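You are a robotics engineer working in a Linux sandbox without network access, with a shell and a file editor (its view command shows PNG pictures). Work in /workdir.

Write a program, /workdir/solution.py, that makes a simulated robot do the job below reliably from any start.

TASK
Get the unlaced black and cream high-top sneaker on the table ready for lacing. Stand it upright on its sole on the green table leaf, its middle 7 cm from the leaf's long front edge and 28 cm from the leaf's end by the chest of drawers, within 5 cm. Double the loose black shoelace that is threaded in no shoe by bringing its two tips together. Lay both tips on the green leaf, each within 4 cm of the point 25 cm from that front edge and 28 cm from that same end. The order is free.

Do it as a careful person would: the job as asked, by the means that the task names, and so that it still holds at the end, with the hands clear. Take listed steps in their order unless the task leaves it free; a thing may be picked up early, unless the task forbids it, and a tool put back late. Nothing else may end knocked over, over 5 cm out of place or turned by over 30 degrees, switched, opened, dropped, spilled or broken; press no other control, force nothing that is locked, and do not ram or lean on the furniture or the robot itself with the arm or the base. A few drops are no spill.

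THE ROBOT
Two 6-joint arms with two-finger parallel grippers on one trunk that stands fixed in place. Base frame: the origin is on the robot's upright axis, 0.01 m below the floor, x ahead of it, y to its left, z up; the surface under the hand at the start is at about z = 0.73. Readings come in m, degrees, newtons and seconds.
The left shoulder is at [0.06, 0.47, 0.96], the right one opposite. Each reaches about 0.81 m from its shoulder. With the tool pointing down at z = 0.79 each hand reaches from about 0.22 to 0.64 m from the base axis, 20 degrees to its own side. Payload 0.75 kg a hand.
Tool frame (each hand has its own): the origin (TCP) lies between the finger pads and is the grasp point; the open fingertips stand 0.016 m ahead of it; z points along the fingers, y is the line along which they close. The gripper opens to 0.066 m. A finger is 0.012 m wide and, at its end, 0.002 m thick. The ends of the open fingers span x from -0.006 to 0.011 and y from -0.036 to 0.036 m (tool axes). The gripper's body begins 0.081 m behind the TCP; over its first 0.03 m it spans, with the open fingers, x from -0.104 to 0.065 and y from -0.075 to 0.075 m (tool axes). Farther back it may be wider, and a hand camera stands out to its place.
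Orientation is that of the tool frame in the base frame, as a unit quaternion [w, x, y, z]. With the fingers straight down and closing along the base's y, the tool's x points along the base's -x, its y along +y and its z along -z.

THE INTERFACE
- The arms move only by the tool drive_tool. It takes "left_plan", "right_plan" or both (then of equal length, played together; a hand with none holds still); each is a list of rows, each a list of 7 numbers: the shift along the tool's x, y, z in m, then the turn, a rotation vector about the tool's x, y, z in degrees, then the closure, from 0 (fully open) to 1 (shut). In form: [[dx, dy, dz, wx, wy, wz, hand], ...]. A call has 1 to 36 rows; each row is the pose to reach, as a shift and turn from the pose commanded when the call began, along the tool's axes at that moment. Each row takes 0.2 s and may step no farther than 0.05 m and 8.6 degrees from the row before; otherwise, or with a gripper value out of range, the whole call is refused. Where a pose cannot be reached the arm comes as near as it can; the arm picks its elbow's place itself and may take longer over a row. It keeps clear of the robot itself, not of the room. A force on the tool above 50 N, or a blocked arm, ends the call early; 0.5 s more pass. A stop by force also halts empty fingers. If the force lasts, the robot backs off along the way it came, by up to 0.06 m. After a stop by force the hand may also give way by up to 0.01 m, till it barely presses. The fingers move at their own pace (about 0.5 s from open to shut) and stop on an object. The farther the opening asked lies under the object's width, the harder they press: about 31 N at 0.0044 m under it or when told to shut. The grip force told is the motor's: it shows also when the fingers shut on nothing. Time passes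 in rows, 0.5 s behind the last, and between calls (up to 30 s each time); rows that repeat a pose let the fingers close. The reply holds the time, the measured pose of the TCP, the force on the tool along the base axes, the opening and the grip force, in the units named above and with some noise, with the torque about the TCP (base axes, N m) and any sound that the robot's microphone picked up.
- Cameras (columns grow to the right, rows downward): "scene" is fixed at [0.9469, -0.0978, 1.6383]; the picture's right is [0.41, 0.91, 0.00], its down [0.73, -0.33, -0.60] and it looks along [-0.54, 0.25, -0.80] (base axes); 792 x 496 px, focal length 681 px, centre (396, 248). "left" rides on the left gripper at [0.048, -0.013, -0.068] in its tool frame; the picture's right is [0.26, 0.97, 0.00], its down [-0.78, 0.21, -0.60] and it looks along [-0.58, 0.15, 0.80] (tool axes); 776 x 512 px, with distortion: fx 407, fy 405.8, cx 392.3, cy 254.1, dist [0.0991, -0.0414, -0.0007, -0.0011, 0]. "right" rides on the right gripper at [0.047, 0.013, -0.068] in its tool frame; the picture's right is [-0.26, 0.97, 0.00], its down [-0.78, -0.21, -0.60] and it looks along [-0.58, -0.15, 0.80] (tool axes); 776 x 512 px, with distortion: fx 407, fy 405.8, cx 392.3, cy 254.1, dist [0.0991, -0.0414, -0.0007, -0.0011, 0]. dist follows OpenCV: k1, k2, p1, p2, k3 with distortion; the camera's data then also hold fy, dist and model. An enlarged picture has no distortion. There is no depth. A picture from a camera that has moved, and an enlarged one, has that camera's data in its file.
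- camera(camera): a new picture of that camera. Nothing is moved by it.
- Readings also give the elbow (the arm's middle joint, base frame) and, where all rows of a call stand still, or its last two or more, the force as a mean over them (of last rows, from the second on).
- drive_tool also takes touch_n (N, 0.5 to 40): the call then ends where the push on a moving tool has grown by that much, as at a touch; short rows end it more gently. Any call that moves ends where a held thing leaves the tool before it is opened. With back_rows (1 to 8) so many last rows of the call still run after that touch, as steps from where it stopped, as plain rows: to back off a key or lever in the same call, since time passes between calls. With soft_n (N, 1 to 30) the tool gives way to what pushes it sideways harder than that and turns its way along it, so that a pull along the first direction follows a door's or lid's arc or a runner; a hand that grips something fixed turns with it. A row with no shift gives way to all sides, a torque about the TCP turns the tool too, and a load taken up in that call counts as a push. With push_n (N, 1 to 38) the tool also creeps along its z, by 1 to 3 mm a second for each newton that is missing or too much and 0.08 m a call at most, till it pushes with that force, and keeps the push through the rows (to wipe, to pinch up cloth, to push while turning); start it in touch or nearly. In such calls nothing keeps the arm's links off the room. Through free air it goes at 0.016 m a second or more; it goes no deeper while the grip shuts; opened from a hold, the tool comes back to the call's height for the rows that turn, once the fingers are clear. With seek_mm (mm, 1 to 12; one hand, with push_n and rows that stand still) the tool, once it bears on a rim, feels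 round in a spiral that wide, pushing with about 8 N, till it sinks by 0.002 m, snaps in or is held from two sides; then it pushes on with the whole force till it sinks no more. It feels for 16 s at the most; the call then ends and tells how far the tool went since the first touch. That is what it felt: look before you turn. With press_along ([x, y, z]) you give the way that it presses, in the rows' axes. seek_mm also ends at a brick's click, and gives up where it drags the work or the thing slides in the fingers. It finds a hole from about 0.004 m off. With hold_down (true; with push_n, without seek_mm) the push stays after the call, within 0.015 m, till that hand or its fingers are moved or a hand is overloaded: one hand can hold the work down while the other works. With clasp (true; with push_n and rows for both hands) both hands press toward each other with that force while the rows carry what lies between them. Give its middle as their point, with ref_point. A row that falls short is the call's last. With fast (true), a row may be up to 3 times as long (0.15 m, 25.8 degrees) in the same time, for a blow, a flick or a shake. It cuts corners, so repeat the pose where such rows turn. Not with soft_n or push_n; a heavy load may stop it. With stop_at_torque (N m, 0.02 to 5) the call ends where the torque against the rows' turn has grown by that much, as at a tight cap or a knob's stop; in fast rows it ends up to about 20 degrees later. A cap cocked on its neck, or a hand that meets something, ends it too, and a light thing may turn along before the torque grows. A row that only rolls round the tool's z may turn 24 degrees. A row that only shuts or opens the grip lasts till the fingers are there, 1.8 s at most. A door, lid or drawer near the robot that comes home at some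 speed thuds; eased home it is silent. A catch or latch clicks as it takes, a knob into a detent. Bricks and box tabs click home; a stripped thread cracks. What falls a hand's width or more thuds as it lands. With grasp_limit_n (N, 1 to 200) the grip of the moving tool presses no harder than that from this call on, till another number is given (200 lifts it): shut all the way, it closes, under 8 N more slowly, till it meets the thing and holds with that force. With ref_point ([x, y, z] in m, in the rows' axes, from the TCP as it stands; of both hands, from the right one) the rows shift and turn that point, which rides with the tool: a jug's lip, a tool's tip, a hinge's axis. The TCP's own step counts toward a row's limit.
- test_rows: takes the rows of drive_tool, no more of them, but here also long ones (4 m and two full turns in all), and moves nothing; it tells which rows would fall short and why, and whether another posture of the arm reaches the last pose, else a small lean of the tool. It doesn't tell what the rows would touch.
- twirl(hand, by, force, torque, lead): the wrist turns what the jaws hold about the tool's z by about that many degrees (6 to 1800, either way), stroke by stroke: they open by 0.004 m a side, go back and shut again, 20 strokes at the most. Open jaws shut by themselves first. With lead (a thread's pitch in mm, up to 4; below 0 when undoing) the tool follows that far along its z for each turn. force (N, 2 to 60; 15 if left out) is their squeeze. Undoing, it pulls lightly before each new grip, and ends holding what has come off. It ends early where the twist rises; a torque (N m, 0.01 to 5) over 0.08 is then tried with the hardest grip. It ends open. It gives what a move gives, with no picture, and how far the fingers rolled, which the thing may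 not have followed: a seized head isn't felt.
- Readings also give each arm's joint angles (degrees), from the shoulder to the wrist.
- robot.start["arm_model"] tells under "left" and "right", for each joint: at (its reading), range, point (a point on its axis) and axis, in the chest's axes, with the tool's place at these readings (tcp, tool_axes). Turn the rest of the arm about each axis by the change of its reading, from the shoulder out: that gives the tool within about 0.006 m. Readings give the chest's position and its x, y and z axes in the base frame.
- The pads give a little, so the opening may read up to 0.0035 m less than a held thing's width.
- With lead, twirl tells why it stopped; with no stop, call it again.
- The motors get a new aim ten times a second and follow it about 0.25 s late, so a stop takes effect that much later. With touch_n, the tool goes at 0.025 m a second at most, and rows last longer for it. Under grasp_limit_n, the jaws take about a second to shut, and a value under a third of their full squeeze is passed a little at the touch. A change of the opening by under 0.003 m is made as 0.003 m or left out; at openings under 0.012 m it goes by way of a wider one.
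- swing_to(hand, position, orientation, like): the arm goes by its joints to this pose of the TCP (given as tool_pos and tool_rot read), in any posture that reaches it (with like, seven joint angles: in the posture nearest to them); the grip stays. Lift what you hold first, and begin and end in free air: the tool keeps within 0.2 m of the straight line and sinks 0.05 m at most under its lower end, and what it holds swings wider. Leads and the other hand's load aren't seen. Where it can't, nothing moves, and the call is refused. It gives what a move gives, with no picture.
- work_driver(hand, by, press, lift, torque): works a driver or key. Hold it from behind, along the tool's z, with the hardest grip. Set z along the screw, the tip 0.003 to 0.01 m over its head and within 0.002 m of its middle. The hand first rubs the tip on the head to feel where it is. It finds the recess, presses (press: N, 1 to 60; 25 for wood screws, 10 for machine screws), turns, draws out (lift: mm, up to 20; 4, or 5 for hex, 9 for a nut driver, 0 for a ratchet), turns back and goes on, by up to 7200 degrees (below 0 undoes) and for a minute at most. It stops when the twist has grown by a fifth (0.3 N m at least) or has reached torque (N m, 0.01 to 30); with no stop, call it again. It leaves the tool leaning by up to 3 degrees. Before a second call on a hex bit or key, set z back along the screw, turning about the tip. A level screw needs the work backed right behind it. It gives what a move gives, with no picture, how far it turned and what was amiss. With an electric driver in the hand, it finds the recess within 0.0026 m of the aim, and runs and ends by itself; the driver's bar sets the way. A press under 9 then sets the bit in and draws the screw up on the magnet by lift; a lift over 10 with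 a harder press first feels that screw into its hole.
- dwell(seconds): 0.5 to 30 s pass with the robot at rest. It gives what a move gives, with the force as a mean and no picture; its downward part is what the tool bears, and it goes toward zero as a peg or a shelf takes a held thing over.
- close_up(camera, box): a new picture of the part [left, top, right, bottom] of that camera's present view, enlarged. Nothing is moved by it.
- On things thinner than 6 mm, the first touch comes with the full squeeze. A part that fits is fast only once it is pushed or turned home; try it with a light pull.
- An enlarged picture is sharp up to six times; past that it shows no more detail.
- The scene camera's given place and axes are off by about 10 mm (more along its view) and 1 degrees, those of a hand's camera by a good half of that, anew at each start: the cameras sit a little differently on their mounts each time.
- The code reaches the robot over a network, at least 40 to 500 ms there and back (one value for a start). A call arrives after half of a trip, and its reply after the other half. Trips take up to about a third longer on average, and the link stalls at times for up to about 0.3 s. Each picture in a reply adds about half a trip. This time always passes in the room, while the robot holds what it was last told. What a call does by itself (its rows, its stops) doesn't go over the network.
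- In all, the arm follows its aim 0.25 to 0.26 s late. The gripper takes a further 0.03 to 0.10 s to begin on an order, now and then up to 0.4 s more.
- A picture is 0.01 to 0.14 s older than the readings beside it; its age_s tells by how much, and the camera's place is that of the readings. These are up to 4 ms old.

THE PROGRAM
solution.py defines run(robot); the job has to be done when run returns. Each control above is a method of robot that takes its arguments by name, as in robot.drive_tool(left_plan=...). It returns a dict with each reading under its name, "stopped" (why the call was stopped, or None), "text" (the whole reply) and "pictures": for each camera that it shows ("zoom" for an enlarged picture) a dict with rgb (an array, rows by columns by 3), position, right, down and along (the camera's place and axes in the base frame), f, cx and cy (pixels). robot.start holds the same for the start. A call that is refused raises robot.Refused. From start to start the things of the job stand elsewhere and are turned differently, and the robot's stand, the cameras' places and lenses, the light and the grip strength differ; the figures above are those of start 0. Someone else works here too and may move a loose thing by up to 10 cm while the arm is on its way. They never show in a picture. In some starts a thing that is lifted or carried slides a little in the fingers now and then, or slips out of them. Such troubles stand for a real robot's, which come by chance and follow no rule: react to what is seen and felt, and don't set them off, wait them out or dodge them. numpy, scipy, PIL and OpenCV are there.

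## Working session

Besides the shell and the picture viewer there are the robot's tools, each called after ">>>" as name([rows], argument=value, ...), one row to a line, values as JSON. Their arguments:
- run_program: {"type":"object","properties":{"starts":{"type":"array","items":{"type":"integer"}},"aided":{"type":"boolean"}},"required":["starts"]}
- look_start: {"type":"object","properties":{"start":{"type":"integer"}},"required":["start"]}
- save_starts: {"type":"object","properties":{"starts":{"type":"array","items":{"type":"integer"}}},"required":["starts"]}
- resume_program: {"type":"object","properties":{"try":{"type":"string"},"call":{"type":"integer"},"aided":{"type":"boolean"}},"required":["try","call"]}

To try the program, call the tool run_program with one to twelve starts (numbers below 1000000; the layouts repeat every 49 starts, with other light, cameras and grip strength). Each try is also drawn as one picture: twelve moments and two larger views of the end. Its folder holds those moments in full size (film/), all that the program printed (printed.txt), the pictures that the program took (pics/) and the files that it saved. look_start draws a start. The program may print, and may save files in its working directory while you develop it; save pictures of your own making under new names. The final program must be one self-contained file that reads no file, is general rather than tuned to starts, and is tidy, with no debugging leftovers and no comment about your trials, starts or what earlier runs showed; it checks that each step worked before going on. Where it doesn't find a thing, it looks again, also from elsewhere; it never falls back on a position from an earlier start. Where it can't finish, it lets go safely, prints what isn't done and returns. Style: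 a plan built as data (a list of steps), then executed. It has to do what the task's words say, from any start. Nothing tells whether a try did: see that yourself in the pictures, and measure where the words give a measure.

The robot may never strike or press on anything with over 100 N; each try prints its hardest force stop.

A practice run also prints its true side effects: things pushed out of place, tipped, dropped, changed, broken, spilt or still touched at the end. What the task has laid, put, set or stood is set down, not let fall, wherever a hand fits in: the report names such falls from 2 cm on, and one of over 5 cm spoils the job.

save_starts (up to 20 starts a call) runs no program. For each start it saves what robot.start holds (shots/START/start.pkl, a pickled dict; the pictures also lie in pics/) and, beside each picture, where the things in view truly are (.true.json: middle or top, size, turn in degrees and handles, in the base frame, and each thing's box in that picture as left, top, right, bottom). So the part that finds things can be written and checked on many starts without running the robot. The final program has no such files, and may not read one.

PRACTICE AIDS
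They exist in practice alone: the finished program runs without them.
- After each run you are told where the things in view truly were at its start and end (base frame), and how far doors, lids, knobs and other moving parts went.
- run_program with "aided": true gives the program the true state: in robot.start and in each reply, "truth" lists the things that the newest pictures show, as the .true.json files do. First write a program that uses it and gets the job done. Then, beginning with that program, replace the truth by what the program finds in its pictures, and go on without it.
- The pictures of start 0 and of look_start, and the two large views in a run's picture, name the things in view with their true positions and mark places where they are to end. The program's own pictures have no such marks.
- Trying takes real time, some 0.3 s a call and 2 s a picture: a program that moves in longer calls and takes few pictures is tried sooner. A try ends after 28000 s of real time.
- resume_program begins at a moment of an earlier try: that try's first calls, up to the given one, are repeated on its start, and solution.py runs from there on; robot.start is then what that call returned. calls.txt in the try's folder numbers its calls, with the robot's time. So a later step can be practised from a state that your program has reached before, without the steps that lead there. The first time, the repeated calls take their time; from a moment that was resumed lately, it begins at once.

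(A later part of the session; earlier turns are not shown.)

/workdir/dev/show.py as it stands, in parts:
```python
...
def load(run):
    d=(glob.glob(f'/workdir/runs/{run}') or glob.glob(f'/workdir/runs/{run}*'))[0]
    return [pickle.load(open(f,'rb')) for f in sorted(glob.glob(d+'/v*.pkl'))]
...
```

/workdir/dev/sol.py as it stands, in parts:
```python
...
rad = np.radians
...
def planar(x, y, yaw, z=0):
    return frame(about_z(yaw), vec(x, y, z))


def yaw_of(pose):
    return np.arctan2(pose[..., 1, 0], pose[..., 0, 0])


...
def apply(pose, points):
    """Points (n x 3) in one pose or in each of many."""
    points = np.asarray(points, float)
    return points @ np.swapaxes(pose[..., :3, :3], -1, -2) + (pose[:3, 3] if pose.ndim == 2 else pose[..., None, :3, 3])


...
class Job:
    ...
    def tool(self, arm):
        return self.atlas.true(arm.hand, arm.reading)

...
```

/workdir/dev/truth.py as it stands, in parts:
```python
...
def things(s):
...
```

```bash
cd /workdir/dev; df -h /workdir | tail -1; cat > wrap.py <<'E'
import sys,pickle,time,functools,traceback
sys.path.insert(0,'/workdir/dev')
import numpy as np, cv2
import sol
from sol import *
np.set_printoptions(precision=3,suppress=True,linewidth=220)
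def pack(r):
    r=dict(r); r.pop('text',None)
    if r.get('pictures'): r['pictures']={k:{**p,'rgb':cv2.imencode('.png',p['rgb'])[1]} for k,p in r['pictures'].items()}
    return r
def unpack(r):
    r=dict(r)
    if r.get('pictures'): r['pictures']={k:{**p,'rgb':cv2.imdecode(p['rgb'],1)} for k,p in r['pictures'].items()}
    return r
class Log:
    def __init__(s,robot,out=None):
        s.r=robot; s.start=robot.start; s.Refused=robot.Refused; s.log=[('start',{},pack(robot.start))]; s.things={}; s.tips=[]; s.last={}; s.out=out or open('diag.txt','w'); s.see(robot.start); s.npic=0; s.fresh=[]
    def see(s,r):
        s.last.update(r)
        if r.get('pictures'):
            s.fresh=r.get('truth') or []
            for t in s.fresh: s.things[t['name']]=t
    def __getattr__(s,name):
        def call(**kw):
            r=getattr(s.r,name)(**kw); s.log.append((name,kw,pack(r))); s.see(r); s.npic+=name=='camera'; return r
        return call
    def say(s,*a): print(f"[{len(s.log)-1} {s.last['time_s']:.0f}s p{s.npic}]",*a,file=s.out,flush=True)
    def leaf(s):
        L=s.things['table front leaf']; a=np.radians(L['yaw']); u=-np.array([np.cos(a),np.sin(a)])
        if u[1]<0: u=-u
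        v=np.array([u[1],-u[0]]); o=np.array(L['top'][:2])-u*L['size'][0]/2-v*L['size'][1]/2
        return planar(o[0],o[1],np.arctan2(v[1],v[0]),L['top'][2])
    def true(s,name):
        if 'table front leaf' not in s.things: return []
        return [(inv(s.leaf())@planar(*t['centre'][:2],rad(t['yaw']),t['centre'][2]),t['tilt']) for t in s.fresh if t['name']==name]
def P(T): return 'None' if T is None else f"({T[0,3]*1000:.0f},{T[1,3]*1000:.0f},{T[2,3]*1000:.0f}|{np.degrees(yaw_of(T)):.0f})"
def after(owner,name,f):
    g=getattr(owner,name); g=getattr(g,'orig',g)
    def w(*a,**k):
        try: r=g(*a,**k)
        except Setback as e: R.say(name,'SETBACK',e); raise
        f(r,*a,**k); return r
    w.orig=g; setattr(owner,name,w)
def tilt(T): return round(np.degrees(np.arccos(min(1,-T[2,2]))))
def hook(log):
    global R; R=log
    tr=lambda n:' '.join(P(T)+f't{t}' for T,t in R.true(n))
    def looked(v,job,arm): R.job=job; v.rgb=R.last['pictures'][arm.hand]['rgb']; v.n=R.npic; v.hand=arm.hand; v.true_shoe=R.true('high-top sneaker'); v.true_tips=R.true('lace tip'); v.shoe=job.shoe; R.views.append(v) if hasattr(R,'views') else None
    after(Job,'look',looked)
    def stock(r,job,views):
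        R.job=job
        R.say('stock shoe',P(job.shoe),'true',tr('high-top sneaker'),'leads',' '.join(P(t.pose)+f'{t.score:.1f}' for t in job.leads),'true',tr('lace tip'))
        if R.things: R.say('  goal err',(apply(job.atlas.leaf,[0.25,0.28,0])-apply(R.leaf(),[0.25,0.28,0]))*1000)
    after(Job,'take_stock',stock)
    after(sol,'find_shoe',lambda r,*a,**k:R.say('  find_shoe',P(r[0]),f'fit {r[1]:.2f} seen {r[2]:.4f}','true',tr('high-top sneaker')))
    after(sol,'find_tips',lambda r,*a,**k:R.say('  tips',' '.join(P(t.pose)+f'{t.score:.2f}' for t in r[:5]),'true',tr('lace tip')) if getattr(R,'close',0) else None)
    g=getattr(Job.close_tips,'orig',Job.close_tips)
    def ct(*a,**k):
        R.close=1; r=g(*a,**k); R.close=0; return r
    ct.orig=g; Job.close_tips=ct
    for n in ('plan_shoe','plan_tip'): after(sol,n,lambda r,*a,n=n,**k:R.say(n,r.hand,f'{r.cost:.1f}',P(r.path[0]),tilt(r.path[0]),'->',P(r.path[-1]),tilt(r.path[-1])))
    F=lambda arm:np.array(R.last[arm.hand+'_force']).round()
    after(Job,'touch_down',lambda r,job,arm,tool,*a,**k:R.say('touch',P(job.tool(arm)),'aim',P(tool),F(arm)))
    after(Job,'carry',lambda r,job,arm,*a,**k:R.say('carried',P(job.tool(arm)),arm.opening))
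    after(Arm,'grip',lambda r,arm,o,*a,**k:R.say('grip',arm.hand,o,'->',arm.opening,arm.squeeze,P(R.job.tool(arm)) if hasattr(R,'job') else '',F(arm)) if o==0 else None)
    sol.print=lambda *a:(R.say('PRINT',*a),print(*a))
def run(robot,main=None):
    log=Log(robot); hook(log); t=time.time()
    try:
        (main or sol.run)(log)
        if log.things:
            log.camera(camera='scene'); log.say('END shoe',*[P(T)+f't{t}' for T,t in log.true('high-top sneaker')],'tips',*[P(T) for T,t in log.true('lace tip')],f'real {time.time()-t:.0f} cpu {time.process_time():.0f}')
    finally: pickle.dump(log.log,open('log.pkl','wb'))
class Replay:
    class Refused(Exception): pass
    class End(Exception): pass
    def __init__(s,run):
        s.log=pickle.load(open(f'/workdir/runs/{run}/log.pkl','rb')); s.start=unpack(s.log[0][2]); s.i=0
    def __getattr__(s,name):
        def call(**kw):
            s.i+=1
            if s.i>=len(s.log) or s.log[s.i][0]!=name: raise Replay.End(f'{s.i} {name}')
            return unpack(s.log[s.i][2])
        return call
E
cat > ../solution.py <<'E'
import sys; sys.path.insert(0,'/workdir/dev')
from wrap import run
E
```

```text
/dev/vda        252G  2.2G   80G   3% /
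```

>>> run_program(starts=[0,28,1], aided=true)

```text
start 0: the program crashed; ended at 45 s after 18 calls; force stops 0; side effects: none; picture: runs/011_start0/film.png
truly, at the start (base frame, m): high-top sneaker middle [0.531, 0.126, 0.805], turned -8.0 degrees; table front leaf top [0.327, 0.387, 0.73], turned -86.0 degrees; lace tip middle [0.468, 0.337, 0.731], turned 79.0 degrees; lace tip middle [0.487, -0.075, 0.731], turned 134.0 degrees; left-foot high-top tongue middle [0.534, 0.125, 0.818], turned to -0.6 degrees (shut -14.0, open 5.0); brass wire brush middle [0.611, 0.41, 0.734], turned 12.0 degrees; brass wire brush middle [0.606, 0.428, 0.743], turned 15.0 degrees; steel wire brush middle [0.607, 0.445, 0.734], turned 14.0 degrees; scrubbing brush middle [0.602, 0.471, 0.747], turned 13.0 degrees; shoelace middle [0.682, 0.176, 0.731]; toothbrush middle [0.576, 0.516, 0.768], turned 14.0 degrees; plastic tub middle [0.598, 0.555, 0.752], turned -82.0 degrees
truly, at the end (base frame, m): high-top sneaker middle [0.531, 0.126, 0.805], turned -8.0 degrees; table front leaf top [0.327, 0.387, 0.73], turned -86.0 degrees; lace tip middle [0.487, -0.075, 0.731], turned 134.0 degrees; left-foot high-top tongue middle [0.534, 0.125, 0.818], turned to -0.6 degrees (shut -14.0, open 5.0); shoelace middle [0.682, 0.176, 0.731]; shoe wax tin middle [0.754, 0.122, 0.738], turned -76.0 degrees; brass wire brush middle [0.611, 0.41, 0.734], turned 12.0 degrees; brass wire brush middle [0.606, 0.428, 0.743], turned 15.0 degrees; tin lid middle [0.756, 0.039, 0.735], turned -86.0 degrees; steel wire brush middle [0.607, 0.445, 0.734], turned 14.0 degrees; scrubbing brush middle [0.602, 0.471, 0.747], turned 13.0 degrees
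truly, parts that move: left-foot high-top tongue turns from -14 (shut) to 5 (open) degrees: -0.6 at the start, -0.6 to -0.6 on the way, -0.6 at the end
Traceback (most recent call last):
  File "/workdir/dev/wrap.py", line 70, in run
    (main or sol.run)(log)
    ~~~~~~~~~~~~~~~~~^^^^^
  File "/workdir/dev/sol.py", line 1061, in run
    step.act(job)
    ~~~~~~~~^^^^^
  File "/workdir/dev/sol.py", line 953, in stand_shoe
    self.check_shoe(arm)
    ~~~~~~~~~~~~~~~^^^^^
  File "/workdir/dev/sol.py", line 928, in check_shoe
    shoe, fit, seen = find_shoe([self.look(arm)], x + np.linspace(-0.03, 0.03, 7), y + np.linspace(-0.03, 0.03, 7),
                                 ~~~~~~~~~^^^^^
  File "/workdir/dev/wrap.py", line 42, in w
    f(r,*a,**k); return r
    ~^^^^^^^^^^
  File "/workdir/dev/wrap.py", line 48, in looked
    def looked(v,job,arm): R.job=job; v.rgb=R.last['pictures'][arm.hand]['rgb']; v.n=R.npic; v.hand=arm.hand; v.true_shoe=R.true('high-top sneaker'); v.true_tips=R.true('lace tip'); v.shoe=job.shoe; R.views.append(v) if hasattr(R,'views') else None
                                                                                                                                                                                                       ^^^^^^^^^^^^^^
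AttributeError: 'function' object has no attribute 'append'

start 28: the program crashed; ended at 40 s after 17 calls; force stops 0; side effects: none; picture: runs/011_start28/film.png
truly, at the start (base frame, m): high-top sneaker middle [0.561, -0.023, 0.796], turned 108.0 degrees; table front leaf top [0.294, 0.339, 0.72], turned -85.0 degrees; lace tip middle [0.406, 0.227, 0.722], turned -43.0 degrees; lace tip middle [0.497, -0.179, 0.722], turned 11.0 degrees; left-foot high-top tongue middle [0.559, -0.019, 0.809], turned to -0.6 degrees (shut -14.0, open 5.0); shoelace middle [0.63, 0.147, 0.729]; tin lid middle [0.729, -0.002, 0.726], turned -85.0 degrees; tin lid middle [0.766, -0.136, 0.735], turned -105.0 degrees; shoe wax tin middle [0.766, -0.136, 0.729], turned -105.0 degrees
truly, at the end (base frame, m): high-top sneaker middle [0.561, -0.023, 0.796], turned 108.0 degrees; table front leaf top [0.294, 0.339, 0.72], turned -85.0 degrees; lace tip middle [0.406, 0.227, 0.722], turned -43.0 degrees; lace tip middle [0.497, -0.179, 0.722], turned 11.0 degrees; left-foot high-top tongue middle [0.559, -0.019, 0.809], turned to -0.6 degrees (shut -14.0, open 5.0); tin lid middle [0.766, -0.136, 0.735], turned -105.0 degrees; shoe wax tin middle [0.766, -0.136, 0.729], turned -105.0 degrees; tin lid middle [0.729, -0.002, 0.726], turned -85.0 degrees; shoe wax tin middle [0.725, 0.081, 0.729], turned -75.0 degrees; shoelace middle [0.63, 0.147, 0.729]; brush pot middle [0.873, -0.04, 0.767], turned -85.0 degrees
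truly, parts that move: left-foot high-top tongue turns from -14 (shut) to 5 (open) degrees: -0.6 at the start, -0.6 to -0.6 on the way, -0.6 at the end
Traceback (most recent call last):
  File "/workdir/dev/wrap.py", line 70, in run
    (main or sol.run)(log)
    ~~~~~~~~~~~~~~~~~^^^^^
  File "/workdir/dev/sol.py", line 1061, in run
    step.act(job)
    ~~~~~~~~^^^^^
  File "/workdir/dev/sol.py", line 953, in stand_shoe
    self.check_shoe(arm)
    ~~~~~~~~~~~~~~~^^^^^
  File "/workdir/dev/sol.py", line 928, in check_shoe
    shoe, fit, seen = find_shoe([self.look(arm)], x + np.linspace(-0.03, 0.03, 7), y + np.linspace(-0.03, 0.03, 7),
                                 ~~~~~~~~~^^^^^
  File "/workdir/dev/wrap.py", line 42, in w
    f(r,*a,**k); return r
    ~^^^^^^^^^^
  File "/workdir/dev/wrap.py", line 48, in looked
    def looked(v,job,arm): R.job=job; v.rgb=R.last['pictures'][arm.hand]['rgb']; v.n=R.npic; v.hand=arm.hand; v.true_shoe=R.true('high-top sneaker'); v.true_tips=R.true('lace tip'); v.shoe=job.shoe; R.views.append(v) if hasattr(R,'views') else None
                                                                                                                                                                                                       ^^^^^^^^^^^^^^
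AttributeError: 'function' object has no attribute 'append'

start 1: the program crashed; ended at 47 s after 18 calls; force stops 0; side effects: none; picture: runs/011_start1/film.png
truly, at the start (base frame, m): high-top sneaker middle [0.56, -0.091, 0.792], turned 172.0 degrees; table front leaf top [0.407, 0.32, 0.717], turned -93.0 degrees; lace tip middle [0.468, 0.153, 0.718], turned -178.0 degrees; lace tip middle [0.43, -0.234, 0.718], turned 157.0 degrees; left-foot high-top tongue middle [0.556, -0.091, 0.805], turned to -0.6 degrees (shut -14.0, open 5.0); shoelace middle [0.694, 0.045, 0.718]; brass wire brush middle [0.691, 0.308, 0.721], turned 5.0 degrees; brass wire brush middle [0.689, 0.326, 0.73], turned 8.0 degrees; steel wire brush middle [0.692, 0.342, 0.721], turned 7.0 degrees; scrubbing brush middle [0.69, 0.369, 0.734], turned 6.0 degrees
truly, at the end (base frame, m): high-top sneaker middle [0.56, -0.091, 0.792], turned 172.0 degrees; table front leaf top [0.407, 0.32, 0.717], turned -93.0 degrees; lace tip middle [0.468, 0.153, 0.718], turned -178.0 degrees; lace tip middle [0.43, -0.234, 0.718], turned 157.0 degrees; left-foot high-top tongue middle [0.556, -0.091, 0.805], turned to -0.6 degrees (shut -14.0, open 5.0); shoelace middle [0.694, 0.045, 0.718]; tin lid middle [0.79, -0.079, 0.722], turned -93.0 degrees; tin lid middle [0.808, -0.217, 0.731], turned -113.0 degrees; shoe wax tin middle [0.808, -0.217, 0.725], turned -113.0 degrees; shoe wax tin middle [0.798, 0.004, 0.725], turned -83.0 degrees; brush pot middle [0.927, -0.137, 0.764], turned -93.0 degrees
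truly, parts that move: left-foot high-top tongue turns from -14 (shut) to 5 (open) degrees: -0.6 at the start, -0.6 to -0.6 on the way, -0.6 at the end
Traceback (most recent call last):
  File "/workdir/dev/wrap.py", line 70, in run
    (main or sol.run)(log)
    ~~~~~~~~~~~~~~~~~^^^^^
  File "/workdir/dev/sol.py", line 1061, in run
    step.act(job)
    ~~~~~~~~^^^^^
  File "/workdir/dev/sol.py", line 953, in stand_shoe
    self.check_shoe(arm)
    ~~~~~~~~~~~~~~~^^^^^
  File "/workdir/dev/sol.py", line 928, in check_shoe
    shoe, fit, seen = find_shoe([self.look(arm)], x + np.linspace(-0.03, 0.03, 7), y + np.linspace(-0.03, 0.03, 7),
                                 ~~~~~~~~~^^^^^
  File "/workdir/dev/wrap.py", line 42, in w
    f(r,*a,**k); return r
    ~^^^^^^^^^^
  File "/workdir/dev/wrap.py", line 48, in looked
    def looked(v,job,arm): R.job=job; v.rgb=R.last['pictures'][arm.hand]['rgb']; v.n=R.npic; v.hand=arm.hand; v.true_shoe=R.true('high-top sneaker'); v.true_tips=R.true('lace tip'); v.shoe=job.shoe; R.views.append(v) if hasattr(R,'views') else None
                                                                                                                                                                                                       ^^^^^^^^^^^^^^
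AttributeError: 'function' object has no attribute 'append'
```

```bash
cd /workdir/dev; sed -i "s/s.npic=0; s.fresh=\[\]/s.npic=0; s.views=[]; s.job=None; s.close=0; s.keep=False/; s/if hasattr(R,'views')/if R.keep/; s/if hasattr(R,'job')/if R.job/" wrap.py; wc -l sol.py ../src/*; cat ../runs/011_start*/diag.txt
```

```text
  1066 sol.py
   177 ../src/p0_head.py
   244 ../src/p1_pics.py
    66 ../src/p2_things.py
    80 ../src/p3_lace.py
   154 ../src/p4_plan.py
    52 ../src/p5_arm.py
   293 ../src/p6_job.py
  2132 total
[14 29s p4]   find_shoe (335,324,0|-14) fit 0.42 seen 0.0495 true (335,323,75|-12)t0
[14 29s p4]   tips (274,124,0|130)0.49 (299,109,0|170)0.30 (299,110,0|-177)0.29 (7,311,0|87)0.15 (7,345,0|-87)0.14 true (287,538,1|75)t2 (277,125,1|130)t2
[14 29s p4]   tips (274,125,0|127)0.39 (300,109,0|172)0.27 (304,109,0|-179)0.23 (288,511,0|119)0.18 (8,541,0|-87)0.15 true (287,538,1|75)t2 (277,125,1|130)t2
[14 29s p4]   tips (274,125,0|128)0.45 (299,110,0|-179)0.32 (288,538,0|74)0.31 (289,509,0|128)0.26 (377,715,0|129)0.25 true (287,538,1|75)t2 (277,125,1|130)t2
[14 29s p4]   tips (274,125,0|127)0.41 (287,537,0|74)0.34 (296,110,0|175)0.28 (289,508,0|128)0.24 true (287,538,1|75)t2 (277,125,1|130)t2
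[14 29s p4] stock shoe (335,324,0|-14) true (335,323,75|-12)t0 leads (274,124,0|130)1.7 (299,110,0|-179)1.2 (289,509,0|128)0.7 (287,537,0|74)0.7 (7,311,0|87)0.1 (8,541,0|-87)0.1 true (287,538,1|75)t2 (277,125,1|130)t2
[14 29s p4]   goal err [ 0.756  4.27  -0.927]
[14 29s p4] plan_shoe left 0.5 (211,353,119|76) 5 -> (71,407,119|-0) 5
[14 29s p4]   find_shoe (325,193,0|174) fit 0.40 seen 0.0589 true (324,195,75|175)t0
[14 29s p4]   tips (219,433,0|-177)0.36 (247,438,0|-161)0.20 (7,56,0|-87)0.15 (8,622,0|-87)0.13 true (220,434,1|-175)t2 (202,45,1|160)t3
[14 29s p4]   tips (220,432,0|-176)0.39 (200,44,0|161)0.31 (385,662,0|105)0.30 (227,45,0|-152)0.21 (303,72,0|-165)0.21 true (220,434,1|-175)t2 (202,45,1|160)t3
[14 29s p4]   tips (220,434,0|-178)0.44 (200,46,0|160)0.40 (225,46,0|-151)0.31 (546,99,0|55)0.24 (249,439,0|-161)0.16 true (220,434,1|-175)t2 (202,45,1|160)t3
[14 29s p4]   tips (200,46,0|159)0.53 (220,434,0|-174)0.31 (523,312,0|-104)0.29 (225,45,0|-151)0.22 (256,442,0|-157)0.15 true (220,434,1|-175)t2 (202,45,1|160)t3
[14 29s p4] stock shoe (325,193,0|174) true (324,195,75|175)t0 leads (220,434,0|-178)1.5 (200,46,0|159)1.5 (254,440,0|-155)0.7 (225,46,0|-151)0.5 (303,72,0|-165)0.2 (7,56,0|-87)0.1 true (220,434,1|-175)t2 (202,45,1|160)t3
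[14 29s p4]   goal err [ 0.153 -6.149 -0.613]
[14 29s p4] plan_shoe right 4.7 (423,151,122|5) 35 -> (42,178,122|-79) 35
[14 28s p4]   find_shoe (386,210,0|104) fit 0.45 seen 0.0625 true (384,214,76|103)t0
[14 28s p4]   tips (251,476,0|-45)0.39 (245,500,0|-120)0.20 true (252,476,2|-48)t4 (307,64,2|6)t3
[14 28s p4]   tips (251,476,0|-44)0.40 (247,502,0|-128)0.24 true (252,476,2|-48)t4 (307,64,2|6)t3
[14 28s p4]   tips (298,63,0|-4)0.24 true (252,476,2|-48)t4 (307,64,2|6)t3
[14 28s p4]   tips (300,63,0|4)0.51 (251,476,0|-51)0.36 (245,499,0|-122)0.24 (528,188,0|-43)0.15 true (252,476,2|-48)t4 (307,64,2|6)t3
[14 28s p4] stock shoe (386,210,0|104) true (384,214,76|103)t0 leads (251,476,0|-44)1.4 (300,63,0|4)0.8 (247,502,0|-128)0.2 (528,188,0|-43)0.0 true (252,476,2|-48)t4 (307,64,2|6)t3
[14 28s p4]   goal err [-3.893 -4.757 -1.876]
[14 28s p4] plan_shoe right 2.5 (428,90,122|-164) 22 -> (93,153,122|-178) 22
```

>>> run_program(starts=[0], aided=true)

```text
start 0: the program ran to its end; ended at 698 s after 272 calls; force stops 0; side effects: none; picture: runs/012_start0/film.png
truly, at the start (base frame, m): high-top sneaker middle [0.531, 0.126, 0.805], turned -8.0 degrees; table front leaf top [0.327, 0.387, 0.73], turned -86.0 degrees; lace tip middle [0.468, 0.337, 0.731], turned 79.0 degrees; lace tip middle [0.487, -0.075, 0.731], turned 134.0 degrees; left-foot high-top tongue middle [0.534, 0.125, 0.818], turned to -0.6 degrees (shut -14.0, open 5.0); brass wire brush middle [0.611, 0.41, 0.734], turned 12.0 degrees; brass wire brush middle [0.606, 0.428, 0.743], turned 15.0 degrees; steel wire brush middle [0.607, 0.445, 0.734], turned 14.0 degrees; scrubbing brush middle [0.602, 0.471, 0.747], turned 13.0 degrees; shoelace middle [0.682, 0.176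, 0.731]; toothbrush middle [0.576, 0.516, 0.768], turned 14.0 degrees; plastic tub middle [0.598, 0.555, 0.752], turned -82.0 degrees
truly, at the end (base frame, m): high-top sneaker middle [0.27, 0.059, 0.805], turned -90.0 degrees; table front leaf top [0.327, 0.387, 0.73], turned -86.0 degrees
truly, parts that move: left-foot high-top tongue turns from -14 (shut) to 5 (open) degrees: -0.6 at the start, -1.6 to -0.6 on the way, -1.6 at the end; shoe dryer door turns from 0 (shut) to 110 (open) degrees: 0 at the start, 0 to 0 on the way, 0 at the end
lay the other tip beside it: no further lace tip is to be seen
lay the other tip beside it: a lace tip is out of reach
lay the other tip beside it: no further lace tip is to be seen
lay the other tip beside it: no further lace tip is to be seen
lay the other tip beside it: a lace tip is out of reach
lay the other tip beside it: a lace tip is out of reach
lay the other tip beside it: no further lace tip is to be seen
Not done: lay the other tip beside it
```

```bash
cd /workdir; cat runs/012_start0/diag.txt
```

```text
[14 29s p4]   find_shoe (335,324,0|-14) fit 0.42 seen 0.0495 true (335,323,75|-12)t0
[14 29s p4] stock shoe (335,324,0|-14) true (335,323,75|-12)t0 leads (274,124,0|130)1.7 (299,110,0|-179)1.2 (289,509,0|128)0.7 (287,537,0|74)0.7 (7,311,0|87)0.1 (8,541,0|-87)0.1 true (287,538,1|75)t2 (277,125,1|130)t2
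[14 29s p4]   goal err [ 0.756  4.27  -0.927]
[14 29s p4] plan_shoe left 0.5 (211,353,119|76) 5 -> (71,407,119|-0) 5
[18 44s p5]   find_shoe (330,318,0|-11) fit 0.56 seen 0.0123 true (335,323,75|-12)t0
[21 48s p6]   find_shoe (338,318,0|-10) fit 0.62 seen 0.0064 true (335,323,75|-12)t0
[27 57s p6] grip left 0 -> 0.0214 31.0 (213,339,119|80) [-3.  3.  5.]
[37 73s p6] carried (71,406,153|-0) 0.02
[41 78s p6] touch (71,404,120|-0) aim (71,407,127|-0) [ 2. -5. 19.]
[69 156s p14]   find_shoe (63,279,0|-93) fit 0.47 seen 0.0372 true (70,274,75|-94)t0
[69 156s p14] stock shoe (63,279,0|-93) true (70,274,75|-94)t0 leads (274,125,0|125)3.0 (294,109,0|166)2.2 (287,537,0|74)1.7 (289,509,0|124)1.0 (460,682,0|-125)0.5 (305,465,0|-93)0.3 true (287,538,1|75)t2 (277,125,1|130)t3
[69 156s p14]   goal err [ 1.145  5.949 -0.58 ]
[69 156s p14] plan_tip right 1.4 (277,121,16|125) 0 -> (248,265,15|149) 24
[73 175s p15]   tips (275,123,0|129)0.65 true (287,538,1|75)t2 (277,125,1|130)t3
[77 182s p15] touch (279,120,16|129) aim (278,119,16|129) [-20. -19.  11.]
[78 184s p15] grip right 0 -> 0.0018 31.3 (280,122,16|130) [-8. -8.  9.]
[88 197s p15] carried (249,266,32|149) 0.0016
[90 200s p15] touch (248,266,17|149) aim (248,265,18|149) [-15. -21.   9.]
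[95 208s p16]   tips (257,285,0|103)0.74 true (287,538,1|75)t2 (259,285,1|99)t2
[95 208s p16] plan_tip right 1.4 (297,109,17|166) 8 -> (238,277,17|-167) 24
[97 212s p17]   tips (285,-19,0|94)0.19 true (287,538,1|75)t2 (259,285,1|99)t2
[97 212s p17] plan_tip left 1.3 (284,528,16|74) 16 -> (242,282,16|-165) 0
[102 230s p18]   tips (287,534,0|71)0.58 (304,475,0|-86)0.16 true (287,538,1|75)t2 (259,285,1|99)t2
[107 238s p18] touch (282,528,15|71) aim (284,525,16|71) [-11.   3.  16.]
[108 240s p18] grip left 0 -> 0.0016 31.3 (284,527,16|71) [-11.   4.  11.]
[117 256s p18] carried (243,281,31|-165) 0.0016
[119 258s p18] touch (245,279,21|-165) aim (242,282,19|-165) [-5.  5. 11.]
[124 265s p19]   tips (243,282,0|-177)0.85 true (243,284,2|-179)t9 (259,285,1|99)t1
[124 265s p19] plan_tip left 0.3 (291,505,16|124) 0 -> (245,301,16|-165) 0
[126 271s p20]   tips  true (259,285,1|99)t1
[126 271s p20] plan_tip left 1.9 (459,680,16|55) 8 -> (240,298,16|45) 0
[128 277s p21]   tips (478,688,0|-0)0.38 (514,606,0|2)0.19 true (259,285,1|99)t1
[128 277s p21] plan_tip left 0.2 (305,470,16|-93) 0 -> (244,302,16|-150) 0
[132 289s p22]   tips  true (259,285,1|99)t1
[132 289s p22] PRINT lay the other tip beside it: no further lace tip is to be seen
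[161 372s p30]   find_shoe (63,278,0|-93) fit 0.47 seen 0.0416 true (70,274,75|-94)t0
[161 372s p30] stock shoe (63,278,0|-93) true (70,274,75|-94)t0 leads (243,285,0|-177)4.5 (269,259,0|147)1.5 (304,244,0|157)0.4 (7,131,0|-86)0.2 (374,782,0|88)0.1 (376,756,0|-85)0.1 true (243,284,2|-179)t9 (259,285,1|99)t1
[161 372s p30]   goal err [ 0.061  4.891 -0.63 ]
[161 372s p30] plan_tip left 0.1 (271,257,17|147) 8 -> (246,263,16|150) 0
[166 394s p31]   tips  true (243,284,2|-179)t9 (259,285,1|99)t1
[166 394s p31] plan_tip left 0.5 (304,244,18|157) 16 -> (246,263,16|150) 0
[168 397s p32]   tips  true (243,284,2|-179)t9 (259,285,1|99)t1
[168 397s p32] plan_tip SETBACK a lace tip is out of reach
[168 397s p32] PRINT lay the other tip beside it: a lace tip is out of reach
[170 401s p32] plan_tip left 2.2 (374,775,16|88) 8 -> (245,301,16|-165) 0
[173 408s p33]   tips (422,636,0|94)0.45 (393,657,0|-169)0.24 true (243,284,2|-179)t9 (259,285,1|99)t1
[173 408s p33] plan_tip left 1.7 (422,629,16|94) 8 -> (245,301,16|-165) 0
[175 412s p34]   tips (305,615,0|-92)0.14 true (243,284,2|-179)t9 (259,285,1|99)t1
[175 412s p34] plan_tip left 2.1 (377,753,16|95) 8 -> (240,298,16|45) 0
[177 416s p35]   tips (403,661,0|-175)1.00 (392,671,0|-160)0.64 (397,673,0|-167)0.27 true (243,284,2|-179)t9 (259,285,1|99)t1
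[177 416s p35] plan_tip left 1.6 (398,674,16|-160) 8 -> (244,302,16|-150) 0
[180 423s p36]   tips (379,698,0|163)0.39 true (243,284,2|-179)t9 (259,285,1|99)t1 (385,950,3|-152)t0
[180 423s p36] PRINT lay the other tip beside it: no further lace tip is to be seen
[205 493s p44]   find_shoe (63,278,0|-94) fit 0.46 seen 0.0367 true (70,274,75|-94)t0
[205 493s p44] stock shoe (63,278,0|-94) true (70,274,75|-94)t0 leads (243,285,0|-176)4.0 (272,257,0|152)0.7 (305,324,0|-87)0.5 (293,237,0|-94)0.5 (305,398,0|94)0.2 (474,671,0|62)0.2 true (243,284,2|-179)t9 (259,285,1|99)t1
[205 493s p44]   goal err [ 0.328  5.08  -0.675]
[205 493s p44] plan_tip left 0.1 (275,256,17|152) 8 -> (246,263,16|150) 0
[211 521s p45]   tips  true (243,284,2|-179)t9 (259,285,1|99)t1
[211 521s p45] plan_tip left 0.2 (304,329,16|-87) 0 -> (244,302,16|-150) 0
[214 529s p46]   tips (242,283,0|-177)0.69 (304,320,0|-86)0.19 true (243,284,2|-179)t9 (259,285,1|99)t1
[214 529s p46] plan_tip left 1.0 (294,247,16|-94) 16 -> (246,264,16|165) 0
[216 533s p47]   tips (304,324,0|-94)0.21 (304,331,0|-86)0.21 true (243,284,2|-179)t9 (259,285,1|99)t1
[216 533s p47] plan_tip left 0.5 (305,393,16|94) 0 -> (245,301,16|-165) 0
[219 542s p48]   tips  true (243,284,2|-179)t9 (259,285,1|99)t1
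[219 542s p48] plan_tip left 2.4 (470,664,16|62) 8 -> (245,301,16|-165) 0
[221 547s p49]   tips (513,607,0|7)0.26 (379,696,0|-162)0.26 true (243,284,2|-179)t9 (259,285,1|99)t1
[221 547s p49] PRINT lay the other tip beside it: no further lace tip is to be seen
[253 640s p57]   find_shoe (63,279,0|-93) fit 0.46 seen 0.0425 true (70,274,75|-94)t0
[253 640s p57] stock shoe (63,279,0|-93) true (70,274,75|-94)t0 leads (242,285,0|-177)4.5 (269,259,0|143)1.1 (302,244,0|156)0.8 (512,606,0|-77)0.2 (7,127,0|-86)0.2 (374,782,0|86)0.1 true (243,284,2|-179)t9 (259,285,1|99)t1
[253 640s p57]   goal err [ 0.025  4.837 -0.859]
[253 640s p57] plan_tip left 0.1 (272,257,17|143) 8 -> (246,263,16|150) 0
[258 663s p58]   tips  true (243,284,2|-179)t9 (259,285,1|99)t1
[258 663s p58] plan_tip left 0.5 (303,244,18|156) 16 -> (246,263,16|150) 0
[260 667s p59]   tips  true (243,284,2|-179)t9 (259,285,1|99)t1
[260 667s p59] plan_tip SETBACK a lace tip is out of reach
[260 667s p59] PRINT lay the other tip beside it: a lace tip is out of reach
[262 672s p59] plan_tip SETBACK a lace tip is out of reach
[262 672s p59] PRINT lay the other tip beside it: a lace tip is out of reach
[262 672s p59] plan_tip left 2.2 (373,775,16|86) 8 -> (245,301,16|-165) 0
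[265 679s p60]   tips (421,637,0|103)0.42 (401,659,0|-168)0.38 (394,657,0|-161)0.36 (431,637,0|102)0.23 true (243,284,2|-179)t9 (259,285,1|99)t1
[265 679s p60] plan_tip left 1.6 (423,630,16|103) 8 -> (245,301,16|-165) 0
[267 683s p61]   tips (306,598,0|-94)0.18 true (243,284,2|-179)t9 (259,285,1|99)t1
[267 683s p61] PRINT lay the other tip beside it: no further lace tip is to be seen
[271 697s p61] PRINT Not done: lay the other tip beside it
[272 697s p62] END shoe (70,274,75|-94)t0 tips (243,284,2|-179) (259,285,1|99) real 605 cpu 47
```

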